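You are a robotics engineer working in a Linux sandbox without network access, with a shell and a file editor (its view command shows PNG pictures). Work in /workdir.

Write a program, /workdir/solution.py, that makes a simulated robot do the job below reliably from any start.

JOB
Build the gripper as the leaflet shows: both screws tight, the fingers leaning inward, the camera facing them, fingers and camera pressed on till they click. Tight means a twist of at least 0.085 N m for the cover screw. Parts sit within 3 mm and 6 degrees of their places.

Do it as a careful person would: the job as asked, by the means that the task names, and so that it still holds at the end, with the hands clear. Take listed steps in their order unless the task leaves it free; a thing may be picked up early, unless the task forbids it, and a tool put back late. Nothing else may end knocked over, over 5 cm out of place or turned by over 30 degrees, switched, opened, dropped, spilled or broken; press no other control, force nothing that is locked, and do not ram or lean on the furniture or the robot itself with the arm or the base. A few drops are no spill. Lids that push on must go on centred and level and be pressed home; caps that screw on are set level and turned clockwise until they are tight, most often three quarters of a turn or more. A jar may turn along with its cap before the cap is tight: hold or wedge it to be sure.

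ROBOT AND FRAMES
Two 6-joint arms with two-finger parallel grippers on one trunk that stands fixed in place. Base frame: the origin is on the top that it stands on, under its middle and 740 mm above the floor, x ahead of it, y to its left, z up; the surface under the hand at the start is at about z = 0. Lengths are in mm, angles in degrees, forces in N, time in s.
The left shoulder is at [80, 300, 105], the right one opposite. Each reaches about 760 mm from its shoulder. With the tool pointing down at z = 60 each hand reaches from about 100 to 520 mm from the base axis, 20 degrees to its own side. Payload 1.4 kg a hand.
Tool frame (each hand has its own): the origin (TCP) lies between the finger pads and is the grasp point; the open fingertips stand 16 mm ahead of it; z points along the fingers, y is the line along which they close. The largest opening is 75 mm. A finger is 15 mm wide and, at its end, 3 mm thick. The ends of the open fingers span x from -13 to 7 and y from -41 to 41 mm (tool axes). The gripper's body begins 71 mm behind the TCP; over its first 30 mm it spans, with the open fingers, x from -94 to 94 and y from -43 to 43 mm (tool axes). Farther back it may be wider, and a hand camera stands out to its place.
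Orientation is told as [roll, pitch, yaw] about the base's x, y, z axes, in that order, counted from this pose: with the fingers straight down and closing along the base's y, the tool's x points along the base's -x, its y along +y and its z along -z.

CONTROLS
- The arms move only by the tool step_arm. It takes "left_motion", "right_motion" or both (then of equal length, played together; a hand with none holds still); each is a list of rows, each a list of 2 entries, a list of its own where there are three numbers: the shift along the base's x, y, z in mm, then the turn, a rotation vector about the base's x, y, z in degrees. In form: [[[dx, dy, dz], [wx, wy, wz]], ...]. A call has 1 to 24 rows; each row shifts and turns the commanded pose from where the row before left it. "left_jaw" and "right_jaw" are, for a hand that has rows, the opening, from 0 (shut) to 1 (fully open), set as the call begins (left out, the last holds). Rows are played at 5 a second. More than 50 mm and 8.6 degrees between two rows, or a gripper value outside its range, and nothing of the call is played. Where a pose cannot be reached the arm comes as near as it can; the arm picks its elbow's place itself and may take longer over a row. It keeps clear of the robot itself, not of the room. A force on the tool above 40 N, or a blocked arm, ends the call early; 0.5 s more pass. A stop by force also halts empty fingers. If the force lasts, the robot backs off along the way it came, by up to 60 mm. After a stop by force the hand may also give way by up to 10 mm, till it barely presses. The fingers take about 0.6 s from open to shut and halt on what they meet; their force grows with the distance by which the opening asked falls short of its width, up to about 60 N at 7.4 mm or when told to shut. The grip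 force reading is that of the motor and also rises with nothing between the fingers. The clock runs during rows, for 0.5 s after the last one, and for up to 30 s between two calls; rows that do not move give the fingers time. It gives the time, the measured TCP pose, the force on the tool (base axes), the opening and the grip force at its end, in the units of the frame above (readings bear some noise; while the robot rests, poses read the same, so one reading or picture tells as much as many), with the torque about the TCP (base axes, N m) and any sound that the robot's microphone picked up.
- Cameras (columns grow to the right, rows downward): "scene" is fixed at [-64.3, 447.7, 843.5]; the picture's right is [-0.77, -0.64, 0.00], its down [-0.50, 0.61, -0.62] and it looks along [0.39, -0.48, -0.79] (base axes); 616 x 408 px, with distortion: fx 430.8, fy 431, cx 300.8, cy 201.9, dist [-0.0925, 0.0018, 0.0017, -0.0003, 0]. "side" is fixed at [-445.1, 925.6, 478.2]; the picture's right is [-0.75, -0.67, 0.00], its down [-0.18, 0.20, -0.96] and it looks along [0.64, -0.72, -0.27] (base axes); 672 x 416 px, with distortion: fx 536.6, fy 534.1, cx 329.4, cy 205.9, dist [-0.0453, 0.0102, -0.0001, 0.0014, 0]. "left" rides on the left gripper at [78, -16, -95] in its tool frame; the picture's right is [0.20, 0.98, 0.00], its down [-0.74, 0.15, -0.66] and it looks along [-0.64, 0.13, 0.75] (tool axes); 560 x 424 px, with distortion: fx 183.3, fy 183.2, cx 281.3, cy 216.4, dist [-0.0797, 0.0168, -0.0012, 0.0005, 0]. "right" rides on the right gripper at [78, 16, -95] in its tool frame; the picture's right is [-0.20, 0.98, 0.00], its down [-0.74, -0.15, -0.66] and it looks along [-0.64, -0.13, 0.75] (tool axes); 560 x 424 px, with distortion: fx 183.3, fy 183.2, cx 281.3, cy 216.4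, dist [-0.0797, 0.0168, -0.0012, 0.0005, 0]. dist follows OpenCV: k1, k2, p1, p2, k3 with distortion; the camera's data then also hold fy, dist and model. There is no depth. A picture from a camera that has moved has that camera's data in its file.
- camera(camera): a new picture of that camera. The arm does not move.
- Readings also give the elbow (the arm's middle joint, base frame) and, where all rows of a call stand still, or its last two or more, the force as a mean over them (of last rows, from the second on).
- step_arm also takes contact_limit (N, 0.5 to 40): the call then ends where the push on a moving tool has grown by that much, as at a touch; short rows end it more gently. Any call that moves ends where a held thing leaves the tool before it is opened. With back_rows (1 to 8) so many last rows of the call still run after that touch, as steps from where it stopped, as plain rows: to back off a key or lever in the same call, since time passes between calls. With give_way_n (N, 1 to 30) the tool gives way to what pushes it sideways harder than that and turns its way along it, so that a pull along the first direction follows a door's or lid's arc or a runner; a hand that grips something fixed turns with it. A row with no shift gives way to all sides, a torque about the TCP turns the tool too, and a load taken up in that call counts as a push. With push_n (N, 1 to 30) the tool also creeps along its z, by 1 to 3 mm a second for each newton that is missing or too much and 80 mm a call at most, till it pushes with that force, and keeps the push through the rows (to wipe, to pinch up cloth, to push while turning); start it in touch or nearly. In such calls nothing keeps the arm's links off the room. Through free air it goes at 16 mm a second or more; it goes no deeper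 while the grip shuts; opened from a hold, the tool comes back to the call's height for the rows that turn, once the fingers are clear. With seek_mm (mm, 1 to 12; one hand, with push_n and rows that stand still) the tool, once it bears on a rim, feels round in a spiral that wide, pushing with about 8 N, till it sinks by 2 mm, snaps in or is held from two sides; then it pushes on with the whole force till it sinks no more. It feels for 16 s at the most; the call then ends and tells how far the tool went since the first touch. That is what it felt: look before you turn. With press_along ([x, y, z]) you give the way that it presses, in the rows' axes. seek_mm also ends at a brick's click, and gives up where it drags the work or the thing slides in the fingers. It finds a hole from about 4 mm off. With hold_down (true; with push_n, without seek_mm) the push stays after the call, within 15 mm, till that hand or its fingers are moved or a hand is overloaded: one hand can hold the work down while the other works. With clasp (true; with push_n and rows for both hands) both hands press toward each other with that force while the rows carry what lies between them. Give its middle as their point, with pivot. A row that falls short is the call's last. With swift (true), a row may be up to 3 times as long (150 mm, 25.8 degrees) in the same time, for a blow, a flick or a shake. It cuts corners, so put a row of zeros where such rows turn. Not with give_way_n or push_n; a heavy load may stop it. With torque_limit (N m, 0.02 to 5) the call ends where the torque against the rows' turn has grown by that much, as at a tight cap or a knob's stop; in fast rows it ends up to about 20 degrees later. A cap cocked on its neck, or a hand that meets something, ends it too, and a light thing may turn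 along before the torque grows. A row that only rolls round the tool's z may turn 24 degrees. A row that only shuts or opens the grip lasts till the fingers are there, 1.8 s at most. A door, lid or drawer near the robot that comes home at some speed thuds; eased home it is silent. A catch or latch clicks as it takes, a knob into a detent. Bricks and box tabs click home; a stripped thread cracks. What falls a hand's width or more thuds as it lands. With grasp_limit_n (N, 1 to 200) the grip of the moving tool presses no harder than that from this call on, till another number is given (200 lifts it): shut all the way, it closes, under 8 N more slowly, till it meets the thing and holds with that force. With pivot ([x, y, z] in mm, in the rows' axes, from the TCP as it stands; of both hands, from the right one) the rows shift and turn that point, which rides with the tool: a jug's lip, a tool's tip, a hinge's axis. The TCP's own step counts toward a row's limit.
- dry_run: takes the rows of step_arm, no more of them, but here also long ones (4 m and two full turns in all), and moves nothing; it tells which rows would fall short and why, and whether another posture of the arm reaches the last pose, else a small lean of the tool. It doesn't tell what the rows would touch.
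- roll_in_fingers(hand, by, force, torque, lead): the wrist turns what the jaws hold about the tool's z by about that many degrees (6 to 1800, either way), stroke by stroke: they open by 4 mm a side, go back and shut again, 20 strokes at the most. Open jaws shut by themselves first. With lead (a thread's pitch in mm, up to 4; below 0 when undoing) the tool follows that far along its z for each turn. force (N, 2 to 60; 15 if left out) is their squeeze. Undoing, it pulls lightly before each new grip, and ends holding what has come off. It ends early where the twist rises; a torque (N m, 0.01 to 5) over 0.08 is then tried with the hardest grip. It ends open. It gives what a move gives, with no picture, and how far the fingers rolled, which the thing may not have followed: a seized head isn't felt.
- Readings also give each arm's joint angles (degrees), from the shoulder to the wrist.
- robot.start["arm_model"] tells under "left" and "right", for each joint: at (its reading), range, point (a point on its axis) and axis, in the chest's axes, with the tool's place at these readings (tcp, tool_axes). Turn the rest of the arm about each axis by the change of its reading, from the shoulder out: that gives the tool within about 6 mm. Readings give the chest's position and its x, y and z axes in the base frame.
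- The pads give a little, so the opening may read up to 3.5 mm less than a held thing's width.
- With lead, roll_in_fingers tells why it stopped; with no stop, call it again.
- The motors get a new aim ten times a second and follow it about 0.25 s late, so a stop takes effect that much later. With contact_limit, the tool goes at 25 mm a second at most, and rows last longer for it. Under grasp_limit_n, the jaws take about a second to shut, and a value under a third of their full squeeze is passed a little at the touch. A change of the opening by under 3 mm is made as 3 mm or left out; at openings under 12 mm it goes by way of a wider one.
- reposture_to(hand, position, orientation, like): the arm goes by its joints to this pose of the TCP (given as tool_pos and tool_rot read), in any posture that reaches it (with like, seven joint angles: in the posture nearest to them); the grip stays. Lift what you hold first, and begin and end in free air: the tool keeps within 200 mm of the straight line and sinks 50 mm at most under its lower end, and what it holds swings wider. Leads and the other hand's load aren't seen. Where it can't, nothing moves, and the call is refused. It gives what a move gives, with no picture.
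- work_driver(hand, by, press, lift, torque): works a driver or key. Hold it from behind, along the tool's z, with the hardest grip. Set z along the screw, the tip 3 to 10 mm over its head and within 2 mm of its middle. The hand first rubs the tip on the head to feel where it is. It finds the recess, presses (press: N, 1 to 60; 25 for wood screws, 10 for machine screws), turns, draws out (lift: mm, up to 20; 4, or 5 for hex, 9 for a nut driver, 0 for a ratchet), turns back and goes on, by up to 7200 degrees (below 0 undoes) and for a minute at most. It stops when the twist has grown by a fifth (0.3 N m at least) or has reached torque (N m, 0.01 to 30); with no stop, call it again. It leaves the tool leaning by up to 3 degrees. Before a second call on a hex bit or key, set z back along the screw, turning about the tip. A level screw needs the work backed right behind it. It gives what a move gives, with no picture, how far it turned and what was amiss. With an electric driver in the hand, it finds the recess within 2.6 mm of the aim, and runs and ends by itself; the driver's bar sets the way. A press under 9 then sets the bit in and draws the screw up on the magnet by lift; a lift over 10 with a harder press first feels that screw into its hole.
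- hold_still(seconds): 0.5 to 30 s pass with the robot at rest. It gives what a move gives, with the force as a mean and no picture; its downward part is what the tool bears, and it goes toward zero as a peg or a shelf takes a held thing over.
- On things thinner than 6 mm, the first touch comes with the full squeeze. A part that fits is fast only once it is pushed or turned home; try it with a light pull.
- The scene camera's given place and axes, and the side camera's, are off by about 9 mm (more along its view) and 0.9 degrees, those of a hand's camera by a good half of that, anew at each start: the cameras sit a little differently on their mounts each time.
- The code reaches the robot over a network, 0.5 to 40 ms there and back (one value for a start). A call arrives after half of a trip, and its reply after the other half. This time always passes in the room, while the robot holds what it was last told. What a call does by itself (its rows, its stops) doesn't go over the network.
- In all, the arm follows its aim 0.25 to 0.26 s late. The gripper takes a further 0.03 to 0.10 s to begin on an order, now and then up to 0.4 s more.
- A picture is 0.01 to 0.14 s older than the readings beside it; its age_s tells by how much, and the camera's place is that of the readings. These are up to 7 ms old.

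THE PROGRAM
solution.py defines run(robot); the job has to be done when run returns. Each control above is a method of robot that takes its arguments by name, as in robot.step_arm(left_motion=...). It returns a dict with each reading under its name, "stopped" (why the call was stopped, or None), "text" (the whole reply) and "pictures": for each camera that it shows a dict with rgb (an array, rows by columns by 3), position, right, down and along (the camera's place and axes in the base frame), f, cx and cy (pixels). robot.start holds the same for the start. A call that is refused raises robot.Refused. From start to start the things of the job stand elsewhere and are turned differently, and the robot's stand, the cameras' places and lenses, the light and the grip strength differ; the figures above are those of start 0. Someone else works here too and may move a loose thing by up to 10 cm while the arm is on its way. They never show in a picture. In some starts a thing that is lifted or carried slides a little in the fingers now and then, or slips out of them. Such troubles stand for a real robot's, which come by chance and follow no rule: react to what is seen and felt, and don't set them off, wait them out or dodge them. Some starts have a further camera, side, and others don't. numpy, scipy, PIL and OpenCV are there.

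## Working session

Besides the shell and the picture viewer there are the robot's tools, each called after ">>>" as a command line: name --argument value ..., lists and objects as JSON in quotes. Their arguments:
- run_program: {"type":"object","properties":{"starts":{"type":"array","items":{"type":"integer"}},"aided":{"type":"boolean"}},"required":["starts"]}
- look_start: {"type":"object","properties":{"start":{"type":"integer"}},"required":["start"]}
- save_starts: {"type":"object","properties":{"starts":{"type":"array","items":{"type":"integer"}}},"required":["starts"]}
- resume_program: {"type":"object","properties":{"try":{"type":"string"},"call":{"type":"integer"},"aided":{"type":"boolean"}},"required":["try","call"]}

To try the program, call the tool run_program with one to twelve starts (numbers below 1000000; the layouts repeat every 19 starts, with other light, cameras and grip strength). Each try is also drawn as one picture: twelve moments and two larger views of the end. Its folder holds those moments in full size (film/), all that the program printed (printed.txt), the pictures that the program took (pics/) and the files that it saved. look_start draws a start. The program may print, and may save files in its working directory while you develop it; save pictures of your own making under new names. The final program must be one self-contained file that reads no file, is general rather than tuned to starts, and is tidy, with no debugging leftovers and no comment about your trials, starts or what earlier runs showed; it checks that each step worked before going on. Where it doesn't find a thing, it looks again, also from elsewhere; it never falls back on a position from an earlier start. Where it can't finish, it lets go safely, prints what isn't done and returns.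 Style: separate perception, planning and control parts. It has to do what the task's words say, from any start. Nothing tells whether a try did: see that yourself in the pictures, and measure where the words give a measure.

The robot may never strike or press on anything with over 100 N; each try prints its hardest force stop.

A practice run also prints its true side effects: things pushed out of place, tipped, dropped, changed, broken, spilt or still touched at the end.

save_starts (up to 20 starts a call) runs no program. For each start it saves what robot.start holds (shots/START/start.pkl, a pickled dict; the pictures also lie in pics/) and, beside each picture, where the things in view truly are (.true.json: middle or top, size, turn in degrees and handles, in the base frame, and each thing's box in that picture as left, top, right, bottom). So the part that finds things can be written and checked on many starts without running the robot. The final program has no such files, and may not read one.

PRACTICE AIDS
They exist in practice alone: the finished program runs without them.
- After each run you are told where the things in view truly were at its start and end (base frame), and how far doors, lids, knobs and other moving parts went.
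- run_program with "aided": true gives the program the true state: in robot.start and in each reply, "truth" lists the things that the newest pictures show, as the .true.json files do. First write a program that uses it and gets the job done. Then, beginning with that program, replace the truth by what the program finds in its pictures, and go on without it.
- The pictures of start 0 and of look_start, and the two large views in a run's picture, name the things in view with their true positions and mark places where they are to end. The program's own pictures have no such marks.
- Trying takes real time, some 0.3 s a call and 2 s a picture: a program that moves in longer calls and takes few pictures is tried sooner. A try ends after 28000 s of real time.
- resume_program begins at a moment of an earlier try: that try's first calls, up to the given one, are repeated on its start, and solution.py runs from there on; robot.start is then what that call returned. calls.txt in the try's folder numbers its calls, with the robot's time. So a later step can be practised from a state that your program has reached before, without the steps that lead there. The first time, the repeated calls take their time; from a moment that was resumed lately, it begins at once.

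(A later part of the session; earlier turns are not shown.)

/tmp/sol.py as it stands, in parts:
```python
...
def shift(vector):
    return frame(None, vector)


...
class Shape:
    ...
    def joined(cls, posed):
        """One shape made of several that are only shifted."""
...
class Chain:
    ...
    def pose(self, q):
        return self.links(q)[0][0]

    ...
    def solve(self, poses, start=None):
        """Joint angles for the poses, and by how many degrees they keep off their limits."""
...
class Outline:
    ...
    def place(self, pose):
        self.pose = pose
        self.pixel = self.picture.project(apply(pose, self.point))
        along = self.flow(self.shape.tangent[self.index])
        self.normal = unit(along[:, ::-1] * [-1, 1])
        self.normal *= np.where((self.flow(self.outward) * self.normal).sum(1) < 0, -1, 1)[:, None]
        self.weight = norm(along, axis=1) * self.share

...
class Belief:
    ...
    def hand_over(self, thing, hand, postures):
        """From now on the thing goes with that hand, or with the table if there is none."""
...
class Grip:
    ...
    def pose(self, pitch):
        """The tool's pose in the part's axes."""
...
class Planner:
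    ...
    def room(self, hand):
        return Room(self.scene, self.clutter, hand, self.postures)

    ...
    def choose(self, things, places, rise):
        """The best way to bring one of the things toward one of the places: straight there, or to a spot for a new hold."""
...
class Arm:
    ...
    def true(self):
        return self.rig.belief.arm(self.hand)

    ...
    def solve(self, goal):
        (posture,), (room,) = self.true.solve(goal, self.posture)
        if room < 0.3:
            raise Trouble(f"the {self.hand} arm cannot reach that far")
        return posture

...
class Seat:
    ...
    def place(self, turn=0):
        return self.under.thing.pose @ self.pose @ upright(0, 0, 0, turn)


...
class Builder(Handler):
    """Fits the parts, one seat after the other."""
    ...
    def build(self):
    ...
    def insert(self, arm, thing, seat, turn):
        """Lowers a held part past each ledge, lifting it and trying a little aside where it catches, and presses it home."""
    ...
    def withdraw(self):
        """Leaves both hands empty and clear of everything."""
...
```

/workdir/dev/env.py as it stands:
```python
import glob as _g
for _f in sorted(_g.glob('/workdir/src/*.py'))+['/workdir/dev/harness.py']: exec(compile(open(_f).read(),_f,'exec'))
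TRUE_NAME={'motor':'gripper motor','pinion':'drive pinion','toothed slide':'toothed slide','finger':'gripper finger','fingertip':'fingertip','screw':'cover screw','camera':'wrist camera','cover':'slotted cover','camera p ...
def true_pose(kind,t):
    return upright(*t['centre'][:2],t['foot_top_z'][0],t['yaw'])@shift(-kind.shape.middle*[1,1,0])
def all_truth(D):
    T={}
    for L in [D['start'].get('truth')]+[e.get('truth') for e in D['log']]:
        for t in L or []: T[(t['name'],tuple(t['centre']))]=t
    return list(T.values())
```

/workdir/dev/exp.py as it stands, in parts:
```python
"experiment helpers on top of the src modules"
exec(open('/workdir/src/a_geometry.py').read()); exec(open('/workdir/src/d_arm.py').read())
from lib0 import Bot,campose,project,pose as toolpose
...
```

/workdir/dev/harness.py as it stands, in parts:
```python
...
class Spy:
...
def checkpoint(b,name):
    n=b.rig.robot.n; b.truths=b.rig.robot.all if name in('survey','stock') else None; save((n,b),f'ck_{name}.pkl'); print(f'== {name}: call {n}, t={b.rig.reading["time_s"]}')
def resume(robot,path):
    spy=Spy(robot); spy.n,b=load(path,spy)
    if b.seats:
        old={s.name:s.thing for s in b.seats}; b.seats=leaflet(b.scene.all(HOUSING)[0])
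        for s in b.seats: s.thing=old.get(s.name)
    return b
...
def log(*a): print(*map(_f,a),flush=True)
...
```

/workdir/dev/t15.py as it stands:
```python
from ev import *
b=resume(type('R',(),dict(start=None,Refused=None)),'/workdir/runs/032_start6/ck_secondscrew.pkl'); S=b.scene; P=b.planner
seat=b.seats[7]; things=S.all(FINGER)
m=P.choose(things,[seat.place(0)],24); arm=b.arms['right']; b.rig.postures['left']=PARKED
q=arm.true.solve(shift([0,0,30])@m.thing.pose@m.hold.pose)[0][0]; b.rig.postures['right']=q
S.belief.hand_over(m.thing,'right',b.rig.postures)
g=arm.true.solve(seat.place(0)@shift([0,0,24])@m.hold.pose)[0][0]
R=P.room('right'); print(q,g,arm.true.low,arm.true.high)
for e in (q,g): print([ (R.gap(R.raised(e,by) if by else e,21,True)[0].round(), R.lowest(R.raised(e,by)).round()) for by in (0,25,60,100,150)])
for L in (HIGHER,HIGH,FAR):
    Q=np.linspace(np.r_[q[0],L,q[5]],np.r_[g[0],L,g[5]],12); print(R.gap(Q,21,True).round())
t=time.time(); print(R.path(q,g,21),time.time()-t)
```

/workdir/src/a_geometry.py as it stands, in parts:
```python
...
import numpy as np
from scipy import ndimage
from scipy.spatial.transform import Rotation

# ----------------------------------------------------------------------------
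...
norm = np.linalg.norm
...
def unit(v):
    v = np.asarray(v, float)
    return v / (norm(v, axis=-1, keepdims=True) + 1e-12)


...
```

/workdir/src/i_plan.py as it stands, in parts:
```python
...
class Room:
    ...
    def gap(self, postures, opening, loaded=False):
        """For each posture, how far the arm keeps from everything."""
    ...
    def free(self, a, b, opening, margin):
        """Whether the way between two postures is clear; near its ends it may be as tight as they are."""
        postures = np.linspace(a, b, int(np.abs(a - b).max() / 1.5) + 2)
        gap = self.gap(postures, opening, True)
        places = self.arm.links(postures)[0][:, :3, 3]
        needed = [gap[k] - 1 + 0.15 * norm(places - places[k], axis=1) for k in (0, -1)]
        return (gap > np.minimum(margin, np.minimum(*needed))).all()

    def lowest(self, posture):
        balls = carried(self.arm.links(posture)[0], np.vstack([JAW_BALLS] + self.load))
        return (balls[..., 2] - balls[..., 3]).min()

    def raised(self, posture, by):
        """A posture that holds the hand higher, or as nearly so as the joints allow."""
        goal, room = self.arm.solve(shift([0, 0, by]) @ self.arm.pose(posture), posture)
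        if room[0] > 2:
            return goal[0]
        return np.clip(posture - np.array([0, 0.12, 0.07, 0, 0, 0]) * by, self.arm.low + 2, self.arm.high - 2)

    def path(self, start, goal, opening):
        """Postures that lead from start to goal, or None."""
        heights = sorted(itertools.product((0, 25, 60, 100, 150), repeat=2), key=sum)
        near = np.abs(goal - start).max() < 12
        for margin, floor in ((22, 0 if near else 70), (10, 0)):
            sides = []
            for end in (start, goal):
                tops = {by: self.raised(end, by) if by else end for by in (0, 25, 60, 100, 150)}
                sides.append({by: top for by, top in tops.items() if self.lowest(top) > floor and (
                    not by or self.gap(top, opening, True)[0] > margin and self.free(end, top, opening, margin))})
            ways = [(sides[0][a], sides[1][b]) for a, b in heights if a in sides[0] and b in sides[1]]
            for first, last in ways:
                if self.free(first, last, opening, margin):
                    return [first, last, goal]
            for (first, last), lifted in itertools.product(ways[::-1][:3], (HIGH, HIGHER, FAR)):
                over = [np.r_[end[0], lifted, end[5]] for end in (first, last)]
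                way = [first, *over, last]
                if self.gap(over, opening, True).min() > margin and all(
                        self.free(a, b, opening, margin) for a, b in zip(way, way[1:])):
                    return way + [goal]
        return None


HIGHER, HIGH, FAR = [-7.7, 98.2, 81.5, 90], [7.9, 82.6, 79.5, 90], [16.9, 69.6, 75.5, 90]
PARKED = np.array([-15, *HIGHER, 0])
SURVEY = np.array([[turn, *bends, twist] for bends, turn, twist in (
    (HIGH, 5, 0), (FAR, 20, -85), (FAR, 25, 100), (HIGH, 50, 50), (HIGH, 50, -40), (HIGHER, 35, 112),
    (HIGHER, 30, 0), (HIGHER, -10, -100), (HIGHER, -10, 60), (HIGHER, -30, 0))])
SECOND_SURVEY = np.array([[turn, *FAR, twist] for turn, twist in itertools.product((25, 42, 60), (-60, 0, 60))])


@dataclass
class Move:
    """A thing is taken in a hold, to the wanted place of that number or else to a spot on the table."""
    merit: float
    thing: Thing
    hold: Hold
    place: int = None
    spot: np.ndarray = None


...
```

```bash
cd /workdir; python3 - <<'EOF'
import re
p='src/i_plan.py'; s=open(p).read()
old=s[s.index("    def path(self, start, goal, opening):"):s.index("HIGHER, HIGH, FAR =")]
new='''    def path(self, start, goal, opening):
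        """Postures that lead from start to goal, or None."""
        heights = sorted(itertools.product((0, 25, 60, 100, 150), repeat=2), key=sum)
        near = np.abs(goal - start).max() < 12
        for margin, floor in ((22, 0 if near else 70), (10, 0)):
            sides = []
            for end in (start, goal):
                tops = {by: self.raised(end, by) if by else end for by in (0, 25, 60, 100, 150)}
                sides.append({by: top for by, top in tops.items() if self.lowest(top) > floor and (
                    not by or self.gap(top, opening, True)[0] > margin and self.free(end, top, opening, margin))})
            ways = [(sides[0][a], sides[1][b]) for a, b in heights if a in sides[0] and b in sides[1]]
            for first, last in ways:
                if self.free(first, last, opening, margin):
                    return [first, last, goal]
            for (first, last), lifted in itertools.product(ways[::-1][:3], (HIGH, HIGHER, FAR)):
                over = [np.r_[end[0], lifted, end[5]] for end in (first, last)]
                way = [first, *over, last]
                if self.gap(over, opening, True).min() > margin and all(
                        self.free(a, b, opening, margin) for a, b in zip(way, way[1:])):
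                    return way + [goal]
        return self.detour(start, goal, opening, 10)

    def detour(self, start, goal, opening, margin):
        """The shortest clear way through a net of postures, most of them near the two ends."""
        chance, count = np.random.default_rng(0), 1500
        share = np.clip(chance.uniform(-0.3, 1.3, (count, 1)), 0, 1)
        net = start + share * (goal - start) + chance.normal(size=(count, 6)) * chance.uniform(3, 30, (count, 1))
        net = np.clip(net, np.maximum(self.arm.low + 3, [-360] * 4 + [45, -360]), np.minimum(self.arm.high - 3, [360] * 4 + [135, 360]))
        net = np.vstack([net, [self.raised(end, by) for end in (start, goal) for by in (15, 30, 60, 100)]])
        net = np.vstack([start, goal, net[self.gap(net, opening, True) > margin][-250:]])
        cost, clear = norm(net[:, None] - net, axis=2) ** 1.1 + 10, set()
        for _ in range(400):
            total, before = csgraph.dijkstra(cost, indices=1, return_predecessors=True)
            if np.isinf(total[0]):
                break
            stops = [0]
            while stops[-1] != 1:
                stops.append(before[stops[-1]])
            for a, b in zip(stops, stops[1:]):
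                if (a, b) not in clear and not self.free(net[a], net[b], opening, margin):
                    cost[a, b] = cost[b, a] = np.inf
                    break
                clear.add((a, b))
            else:
                return list(net[stops[1:]])
        return None


'''
s=s.replace(old,new); open(p,'w').write(s)
p='src/a_geometry.py'; s=open(p).read()
s=s.replace("from scipy import ndimage\n","from scipy import ndimage\nfrom scipy.sparse import csgraph\n"); open(p,'w').write(s)
EOF
cd dev; python3 t15.py; grep -n "no clear" -B8 ../runs/032_start6/printed.txt | cut -c1-180 | head -60
```

```text
[121.87 -21.58 136.5   64.59 100.16  97.78] [ 63.19  22.72  78.27  69.96  85.45 -25.41] [-148.  -88.   20.  -88.    2. -118.] [173. 118. 175.  88. 178. 118.]
[(np.float64(-3.0), np.float64(-3.0)), (np.float64(22.0), np.float64(22.0)), (np.float64(25.0), np.float64(57.0)), (np.float64(31.0), np.float64(71.0)), (np.float64(40.0), np.float64(115.0))]
[(np.float64(-8.0), np.float64(60.0)), (np.float64(4.0), np.float64(85.0)), (np.float64(39.0), np.float64(120.0)), (np.float64(78.0), np.float64(171.0)), (np.float64(76.0), np.float64(231.0))]
[-33. -48. -59. -67. -73. -60. -38. -16.   6.  28.  51.  66.]
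[-33. -60. -78. -89. -90. -64. -44. -21.  11.  36.  60.  67.]
[-33. -57. -69. -77. -83. -63. -57. -42.   6.  35.  55.  55.]
None 15.835108041763306
69-  ! 313 {'stopped': 'stopped in row 15 (left hand): the torque grew by the amount asked; the commanded pose is now the measured one', 'stopped in row 15 (left hand)': 'the torqu
70-twists 18 (0.23,0.12,0.19,0.22)
71-turned left 24 2205.00 0.18 ()
72-tight (0.95,0.83) -0.42 T[-0.6 -0.3 0.9 y0 t0/0]
73-== firstscrew: call 321, t=607.1
74-second screw 0.88 left Grip(yaw=255, width=9.9, low=12.8, bite=5, flat=False, lip=0, at=(0, 0), firm=True) 0.88 1 False
75-inspect screw right (0.73,None)
76-inspect screw left (0.73,0.82)
77:second screw: no clear way for the left arm
--
89-  ! 449 {'stopped': 'stopped in row 20 (left hand): the torque grew by the amount asked; the commanded pose is now the measured one', 'stopped in row 20 (left hand)': 'the torqu
90-twists 23 (0.24,0.34,0.40,0.41)
91-turned left 24 2212.50 0.38 ()
92-tight (0.93,0.88) -0.68 T[-0.5 -0.3 1.2 y0 t0/0]
93-== secondscrew: call 457, t=900.0
94-first finger 0.97 right Grip(yaw=180, width=22.1, low=4, bite=14, flat=True, lip=0.0, at=(0, 0), firm=True) 0.97 0 False
95-over (None,0.72) False T[0.3 0.1 0.0 y-1 t0/0]
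96-lifted [-1.07 0.01 -0.01 -0.00 -0.11 -0.00] (None) 21.40 T[0.4 -1.0 -0.3 y-0 t0/0]
97:first finger: no clear way for the right arm
98:first finger: no clear way for the right arm
99:first finger: no clear way for the right arm
100:first finger: no clear way for the right arm
101:first finger: no clear way for the right arm
102:first finger: no clear way for the right arm
103:first finger: no clear way for the right arm
104:first finger: no clear way for the right arm
105:first finger: no clear way for the right arm
106:first finger: no clear way for the right arm
107:first finger: no clear way for the right arm
108:first finger: no clear way for the right arm
109-FAILED the first finger could not be fitted
110:no clear way for the right arm
```

View /workdir/runs/032_start6/film.png

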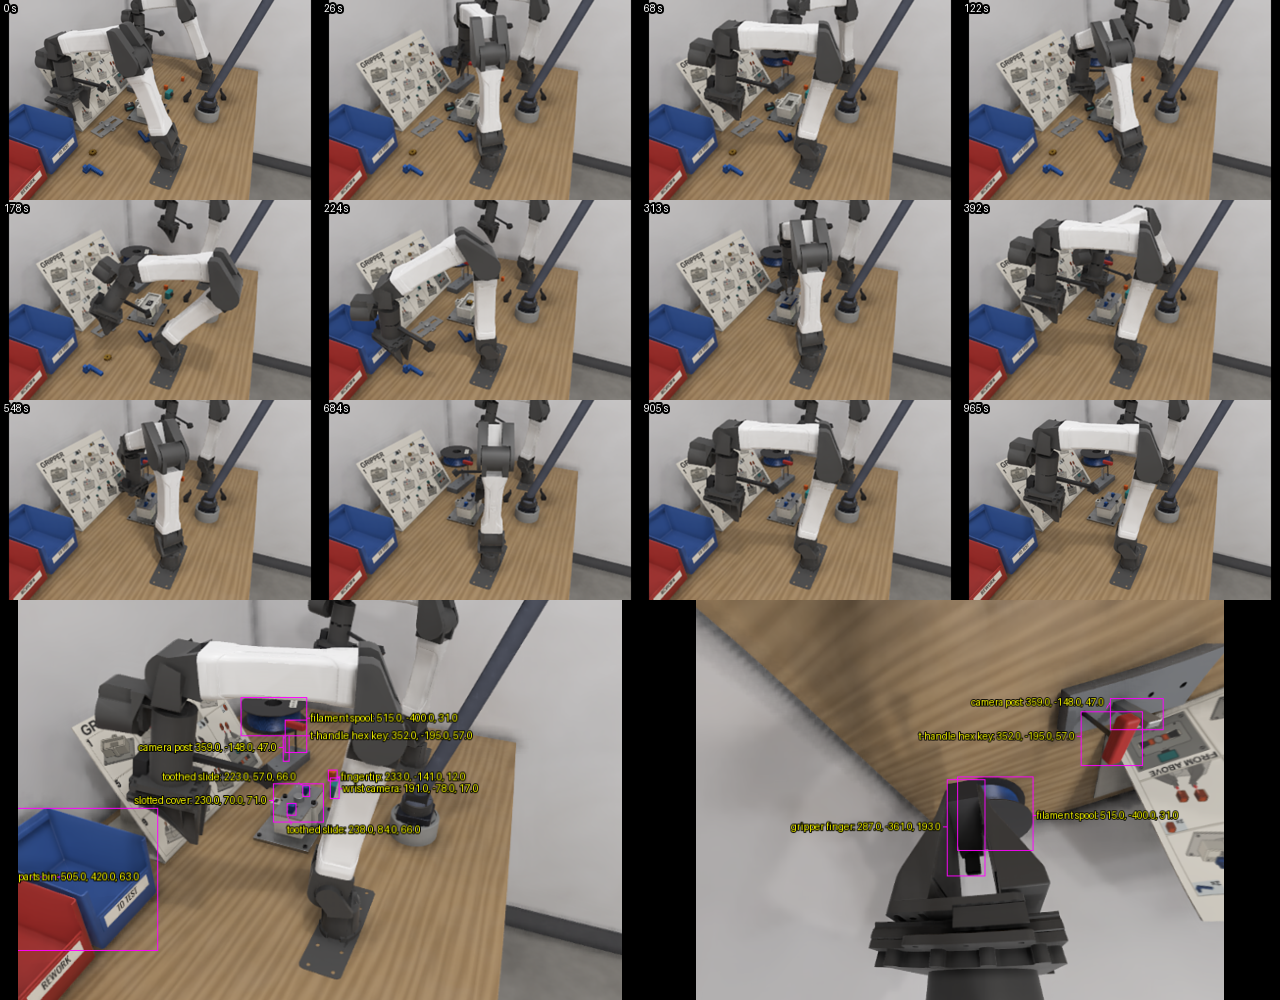

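```bash
cd /workdir/dev; cat > t15.py <<'EOF'
from ev import *
b=resume(type('R',(),dict(start=None,Refused=None)),'/workdir/runs/032_start6/ck_secondscrew.pkl'); S=b.scene; P=b.planner
seat=b.seats[7]; things=S.all(FINGER)
m=P.choose(things,[seat.place(0)],24); arm=b.arms['right']; b.rig.postures['left']=PARKED
b.rig.postures['right']=arm.true.solve(m.thing.pose@m.hold.pose)[0][0]
S.belief.hand_over(m.thing,'right',b.rig.postures)
q=arm.true.solve(shift([0,0,30])@arm.pose)[0][0]; b.rig.postures['right']=q
g=arm.true.solve(seat.place(0)@shift([0,0,24])@m.hold.pose)[0][0]
R=P.room('right'); print(q,g,arm.true.low,arm.true.high)
for e in (q,g): print([ (R.gap(R.raised(e,by) if by else e,21,True)[0].round(), R.lowest(R.raised(e,by)).round()) for by in (0,25,60,100,150)])
t=time.time(); print(R.path(q,PARKED,21),time.time()-t)
t=time.time(); print(R.path(PARKED,g,21),time.time()-t)
t=time.time(); print(R.path(q,g,21),time.time()-t)
t=time.time(); print(R.detour(q,g,21,10),time.time()-t)
EOF
python3 t15.py
```

```text
[121.87 -21.58 136.5   64.59 100.16  97.78] [ 63.19  22.72  78.27  69.96  85.45 -25.41] [-148.  -88.   20.  -88.    2. -118.] [173. 118. 175.  88. 178. 118.]
[(np.float64(20.0), np.float64(27.0)), (np.float64(25.0), np.float64(52.0)), (np.float64(25.0), np.float64(87.0)), (np.float64(31.0), np.float64(99.0)), (np.float64(40.0), np.float64(141.0))]
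[(np.float64(9.0), np.float64(90.0)), (np.float64(34.0), np.float64(115.0)), (np.float64(69.0), np.float64(150.0)), (np.float64(78.0), np.float64(200.0)), (np.float64(76.0), np.float64(257.0))]
[array([121.87, -39.58, 126.  ,  64.59, 100.16,  97.78]), array([-15. ,  -7.7,  98.2,  81.5,  90. ,   0. ]), array([-15. ,  -7.7,  98.2,  81.5,  90. ,   0. ])] 1.58412766456604
[array([-15. ,  -7.7,  98.2,  81.5,  90. ,   0. ]), array([ 63.19,  22.72,  78.27,  69.96,  85.45, -25.41]), array([ 63.19,  22.72,  78.27,  69.96,  85.45, -25.41])] 0.08927226066589355
None 17.13028311729431
None 16.83072543144226
```

```bash
cd /workdir; python3 - <<'EOF'
p='src/i_plan.py'; s=open(p).read()
old=s[s.index("        return self.detour(start, goal, opening, 10)"):s.index("HIGHER, HIGH, FAR =")]
new='''        return self.detour([[[end, top] for top in side.values()] for end, side in zip((start, goal), sides)], opening, margin)

    def detour(self, trees, opening, margin):
        """Grows two sets of ways by random steps until one of each can be joined."""
        chance = np.random.default_rng(0)
        for turn in range(600 if all(trees) else 0):
            own, far = trees[turn % 2], trees[1 - turn % 2]
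            target = np.clip(far[0][0] + chance.normal(size=6) * [40, 40, 40, 40, 15, 60], self.arm.low + 3, self.arm.high - 3)
            way = min(own, key=lambda way: norm(way[-1] - target))
            step = way[-1] + 20 * unit(target - way[-1])
            if self.gap(step, opening, True)[0] > margin and self.free(way[-1], step, opening, margin):
                own.append(way + [step])
                other = min(far, key=lambda way: norm(way[-1] - step))
                if self.free(step, other[-1], opening, margin):
                    return self.shortened((own[-1] + other[::-1])[::1 - 2 * (turn % 2)], opening, margin)
        return None

    def shortened(self, way, opening, margin):
        """The same way without the postures that it can do without."""
        kept = [1]
        while kept[-1] < len(way) - 2:
            kept.append(next(k for k in range(len(way) - 2, kept[-1], -1)
                             if k == kept[-1] + 1 or self.free(way[kept[-1]], way[k], opening, margin)))
        return [way[k] for k in kept] + way[-1:]


'''
s=s.replace(old,new); open(p,'w').write(s)
p='src/a_geometry.py'; s=open(p).read()
s=s.replace("from scipy.sparse import csgraph\n",""); open(p,'w').write(s)
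EOF
cd dev; sed -i '$d' t15.py; python3 t15.py; sed -n 74,82p ../runs/032_start6/printed.txt | cut -c1-170
```

```text
[121.87 -21.58 136.5   64.59 100.16  97.78] [ 63.19  22.72  78.27  69.96  85.45 -25.41] [-148.  -88.   20.  -88.    2. -118.] [173. 118. 175.  88. 178. 118.]
[(np.float64(20.0), np.float64(27.0)), (np.float64(25.0), np.float64(52.0)), (np.float64(25.0), np.float64(87.0)), (np.float64(31.0), np.float64(99.0)), (np.float64(40.0), np.float64(141.0))]
[(np.float64(9.0), np.float64(90.0)), (np.float64(34.0), np.float64(115.0)), (np.float64(69.0), np.float64(150.0)), (np.float64(78.0), np.float64(200.0)), (np.float64(76.0), np.float64(257.0))]
[array([121.87, -39.58, 126.  ,  64.59, 100.16,  97.78]), array([-15. ,  -7.7,  98.2,  81.5,  90. ,   0. ]), array([-15. ,  -7.7,  98.2,  81.5,  90. ,   0. ])] 1.7477552890777588
[array([-15. ,  -7.7,  98.2,  81.5,  90. ,   0. ]), array([ 63.19,  22.72,  78.27,  69.96,  85.45, -25.41]), array([ 63.19,  22.72,  78.27,  69.96,  85.45, -25.41])] 0.09410738945007324
[array([121.87, -21.58, 136.5 ,  64.59, 100.16,  97.78]), array([ 87.8 , -42.58, 133.55,  73.59, 106.25,  76.73]), array([ 63.19,   4.72,  67.77,  69.96,  85.45, -25.41]), array([ 63.19,  22.72,  78.27,  69.96,  85.45, -25.41])] 2.8183846473693848
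second screw 0.88 left Grip(yaw=255, width=9.9, low=12.8, bite=5, flat=False, lip=0, at=(0, 0), firm=True) 0.88 1 False
inspect screw right (0.73,None)
inspect screw left (0.73,0.82)
second screw: no clear way for the left arm
second screw 0.71 left Grip(yaw=285, width=9.9, low=12.8, bite=5, flat=False, lip=0, at=(0, 0), firm=True) 0.80 0 False
inspect screw left (0.71,0.86)
inspect screw right (0.81,None)
inspect screw left (0.90,None)
over (0.90,0.74) True T[-1.1 -0.8 -0.1 y0 t0/0]
```

```bash
cd /workdir; for s in 3 6; do echo start $s; grep -E "^(lifted|arrived|set down|==|  !|hunt|first|second)" runs/032_start$s/printed.txt | grep -v "no hand\|-0.08" | cut -c1-150 | head -64; done; sed -n 436,446p runs/032_start3/calls.txt | cut -c1-250
```

```text
start 3
== survey: call 48, t=88.3
== stock: call 48, t=88.3
lifted [0.03 -0.67 0.32 -0.24 0.04 0.04] (0.81) 38.90 T[0.0 -0.7 -0.5 y-0 t0/0]
arrived (0.93,0.75) [2.03 0.27 40.80] 38.90 T[-1.2 -0.6 -0.1 y-0 t0/0]
== motor: call 69, t=143.8
lifted [-0.40 0.44 -0.61 0.04 0.04 -0.17] (0.76) 25.90 T[-0.8 -0.4 0.4 y-0 t0/0]
arrived (0.94,0.78,0.76) [0.82 -1.97 21.87] 25.90 T[-0.7 -0.1 -0.9 y-0 t0/0]
== pinion: call 99, t=179.1
first slide 0.97 left Grip(yaw=0, width=12, low=13, bite=13, flat=True, lip=0.0, at=(0, 0), firm=True) 0.97 0 False
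lifted [0.57 -0.06 0.15 -0.02 -0.16 0.02] (0.97) 10.80 T[-1.1 0.6 0.3 y-0 t0/0]
arrived (0.93,0.95) [1.33 -0.39 22.48] 10.80 T[-0.6 -0.3 -0.6 y0 t1/0]
== firstslide: call 126, t=212.3
second slide 0.97 left Grip(yaw=180, width=12, low=13, bite=13, flat=True, lip=0.0, at=(0, 0), firm=True) 0.97 0 False
lifted [0.05 -0.06 0.08 0.00 -0.17 0.05] (0.93) 10.80 T[-0.4 0.2 0.2 y1 t0/0]
arrived (0.92,0.87) [0.36 -2.62 25.27] 10.80 T[-0.7 -0.0 -0.4 y0 t0/0]
== secondslide: call 154, t=244.7
lifted [0.18 -0.02 0.27 -0.09 -0.09 0.45] (0.91) 20.80 T[-0.9 -2.9 -0.3 y-0 t0/0]
arrived (0.90,0.91) [-2.26 0.40 27.89] 20.80 T[-0.0 0.1 0.6 y-1 t1/1]
== cover: call 185, t=289.8
first screw 0.97 left Grip(yaw=15, width=9.9, low=12.8, bite=5, flat=False, lip=0, at=(0, 0), firm=True) 0.97 0 False
lifted [0.56 0.15 0.50 -0.01 0.05 0.05] (None) 8.40 T[-1.5 -2.0 -0.2 y0 t1/0]
arrived (0.92,0.74) [-2.42 -0.12 18.38] 8.40 T[-0.4 -0.1 0.1 y0 t1/0]
  ! 295 {'stopped': 'stopped in row 16 (left hand): the torque grew by the amount asked; the commanded pose is now the measured one', 'stopped in row 
== firstscrew: call 303, t=535.0
second screw 0.90 right Grip(yaw=90, width=9.9, low=12.8, bite=5, flat=False, lip=0, at=(0, 0), firm=True) 0.90 0 False
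lifted [0.03 -0.77 0.77 -0.09 -0.00 -0.60] (0.87) 8.60 T[-4.1 -0.4 -0.6 y0 t0/0]
arrived (0.97,0.78) [-2.68 -3.73 13.94] 8.60 T[-0.9 -0.2 -0.5 y0 t1/0]
  ! 413 {'stopped': 'stopped in row 23 (left hand): the torque grew by the amount asked; the commanded pose is now the measured one', 'stopped in row 
  ! 420 {'stopped': 'stopped in row 3 (left hand): the torque grew by the amount asked; the commanded pose is now the measured one', 'stopped in row 3
== secondscrew: call 428, t=799.1
first finger 0.90 right Grip(yaw=180, width=22.1, low=4, bite=14, flat=True, lip=0.0, at=(0, 0), firm=True) 0.90 0 False
  ! 442 {'stopped': 'stopped in row 8 (right hand): the held thing left the tool; the commanded pose is now the measured one', 'stopped in row 8 (righ
first finger: the right arm fell short: stopped in row 8 (right hand): the held thing left the tool; the commanded pose is now the measured one
first finger: the finger slipped out of the fingers
hunt finger [331.84 -75.83 10.00] 3 ((0.11,(305.00,-46.00)),(0.22,(105.00,-222.00)),(0.14,(606.00,4.00)),(0.00,None),(0.04,(589.00,-306.00)),(0.00,Non
first finger 0.36 right Grip(yaw=0, width=22.1, low=4, bite=14, flat=True, lip=0.0, at=(0, 0), firm=True) 0.90 None [237.00 -40.00 0.00 0.00 0.00 0.00
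set down [0.03 -0.05 0.72 0.03 -0.01 -0.12] [0.50 0.58 6.01]
first finger 0.97 left Grip(yaw=0, width=22.1, low=4, bite=14, flat=True, lip=0.0, at=(0, 0), firm=True) 0.97 0 False
lifted [0.74 -0.14 1.77 0.08 -0.34 0.07] (0.69) 21.30 T[-1.1 -0.1 0.1 y0 t0/0]
arrived (0.92,0.76,0.72) [1.03 -0.76 21.66] 21.30 T[0.0 -2.0 -0.7 y-0 t0/0]
  ! 506 {'heard': 'snap'}
== firstfinger: call 510, t=915.1
start 6
== survey: call 48, t=89.3
== stock: call 48, t=89.3
lifted [-0.87 -0.00 -0.19 -0.00 0.13 -0.00] (None) 23.00 T[-1.4 -0.7 -0.3 y-0 t0/0]
arrived (0.89,None) [-0.50 1.40 38.44] 23.00 T[-1.0 0.4 0.3 y-0 t0/0]
== motor: call 74, t=149.3
hunt pinion [322.89 360.24 10.00] 3 ((0.28,(263.00,361.00)))
lifted [0.04 -0.16 0.36 -0.07 0.03 -0.06] (0.73) 25.90 T[0.4 -1.4 0.6 y-0 t0/0]
arrived (0.95,0.86,0.76) [1.76 -1.13 21.70] 25.90 T[-0.1 -0.0 -0.3 y0 t0/0]
== pinion: call 113, t=218.2
first slide 0.97 left Grip(yaw=0, width=12, low=13, bite=13, flat=True, lip=0.0, at=(0, 0), firm=True) 0.97 0 False
lifted [-0.17 0.01 -0.14 -0.03 -0.10 -0.03] (0.96) 10.80 T[-0.4 -1.8 0.1 y-0 t0/0]
arrived (0.90,0.96) [-1.86 0.51 22.01] 10.80 T[-0.5 -0.1 -0.1 y0 t0/0]
== firstslide: call 139, t=254.0
second slide 0.97 left Grip(yaw=-90, width=10, low=13, bite=13, flat=True, lip=0.0, at=(0, 0), firm=True) 0.97 0 False
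lifted [0.12 -0.63 -0.01 0.03 -0.07 -0.02] (0.78) 8.90 T[-0.9 0.2 0.2 y0 t0/0]
arrived (0.96,0.79) [-0.21 0.85 22.21] 8.90 T[-1.4 -0.0 0.6 y0 t0/0]
== secondslide: call 169, t=290.8
lifted [0.30 0.16 -0.17 0.03 -0.07 -0.14] (0.84) 20.60 T[-0.0 -0.6 0.6 y-0 t0/0]
arrived (0.93,0.90) [-0.33 -0.42 28.51] 20.60 T[-0.2 -0.6 -0.1 y-0 t0/0]
== cover: call 200, t=331.9
first screw 0.97 right Grip(yaw=105, width=9.9, low=12.8, bite=5, flat=False, lip=0, at=(0, 0), firm=True) 0.97 0 False
lifted [-0.01 0.02 -0.23 -0.03 -0.01 0.43] (None) 8.40 T[-1.4 -0.5 -0.6 y0 t1/0]
arrived (0.95,None) [-2.12 -1.22 16.81] 8.40 T[0.5 0.4 -1.3 y0 t1/0]
  ! 313 {'stopped': 'stopped in row 15 (left hand): the torque grew by the amount asked; the commanded pose is now the measured one', 'stopped in row 
== firstscrew: call 321, t=607.1
second screw 0.88 left Grip(yaw=255, width=9.9, low=12.8, bite=5, flat=False, lip=0, at=(0, 0), firm=True) 0.88 1 False
second screw: no clear way for the left arm
second screw 0.71 left Grip(yaw=285, width=9.9, low=12.8, bite=5, flat=False, lip=0, at=(0, 0), firm=True) 0.80 0 False
lifted [0.02 -0.07 -0.12 0.04 0.01 -0.04] (None) 8.40 T[-0.6 -1.0 0.4 y0 t0/0]
arrived (0.92,None) [1.06 -1.05 18.41] 8.40 T[-0.5 -0.2 1.1 y0 t1/0]
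  ! 449 {'stopped': 'stopped in row 20 (left hand): the torque grew by the amount asked; the commanded pose is now the measured one', 'stopped in row 
== secondscrew: call 457, t=900.0
first finger 0.97 right Grip(yaw=180, width=22.1, low=4, bite=14, flat=True, lip=0.0, at=(0, 0), firm=True) 0.97 0 False
lifted [-1.07 0.01 -0.01 -0.00 -0.11 -0.00] (None) 21.40 T[0.4 -1.0 -0.3 y-0 t0/0]
first finger: no clear way for the right arm
first finger: no clear way for the right arm
first finger: no clear way for the right arm
first finger: no clear way for the right arm
first finger: no clear way for the right arm
first finger: no clear way for the right arm
first finger: no clear way for the right arm
first finger: no clear way for the right arm
first finger: no clear way for the right arm
first finger: no clear way for the right arm
first finger: no clear way for the right arm
first finger: no clear way for the right arm
436 810.5 s step_arm
437 811.3 s step_arm
438 812.0 s step_arm
439 812.7 s step_arm
440 812.7 s camera
441 814.3 s step_arm
442 816.4 s step_arm
443 817.3 s step_arm
444 822.7 s step_arm
445 822.7 s camera
446 825.8 s step_arm
```

```bash
cd /workdir; cat > solution.py <<'EOF'
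import sys; sys.path.insert(0,'/workdir/dev')
from env import *
class Stop(Exception): pass
class Dev(Builder):
    def tighten(self,seat): pass
    def empty_hands(self):
        try: Builder.empty_hands(self)
        except Lost as l:
            self.__class__=Builder; self.lost=(l.kind,l.place); checkpoint(self,'lost'); log('LOST',l.kind.name,l.place); raise Stop()
def run(robot):
    import env
    b=Dev(Spy(robot))
    ck=env.checkpoint
    def quiet(b,name):
        c=b.__class__; b.__class__=Builder; ck(b,name); b.__class__=c
    env.checkpoint=quiet
    try: b.build()
    except Trouble as t: print('FAILED',t)
    except Stop: robot.hold_still(seconds=1); return
    b.withdraw()
EOF
```

```text
(no output)
```

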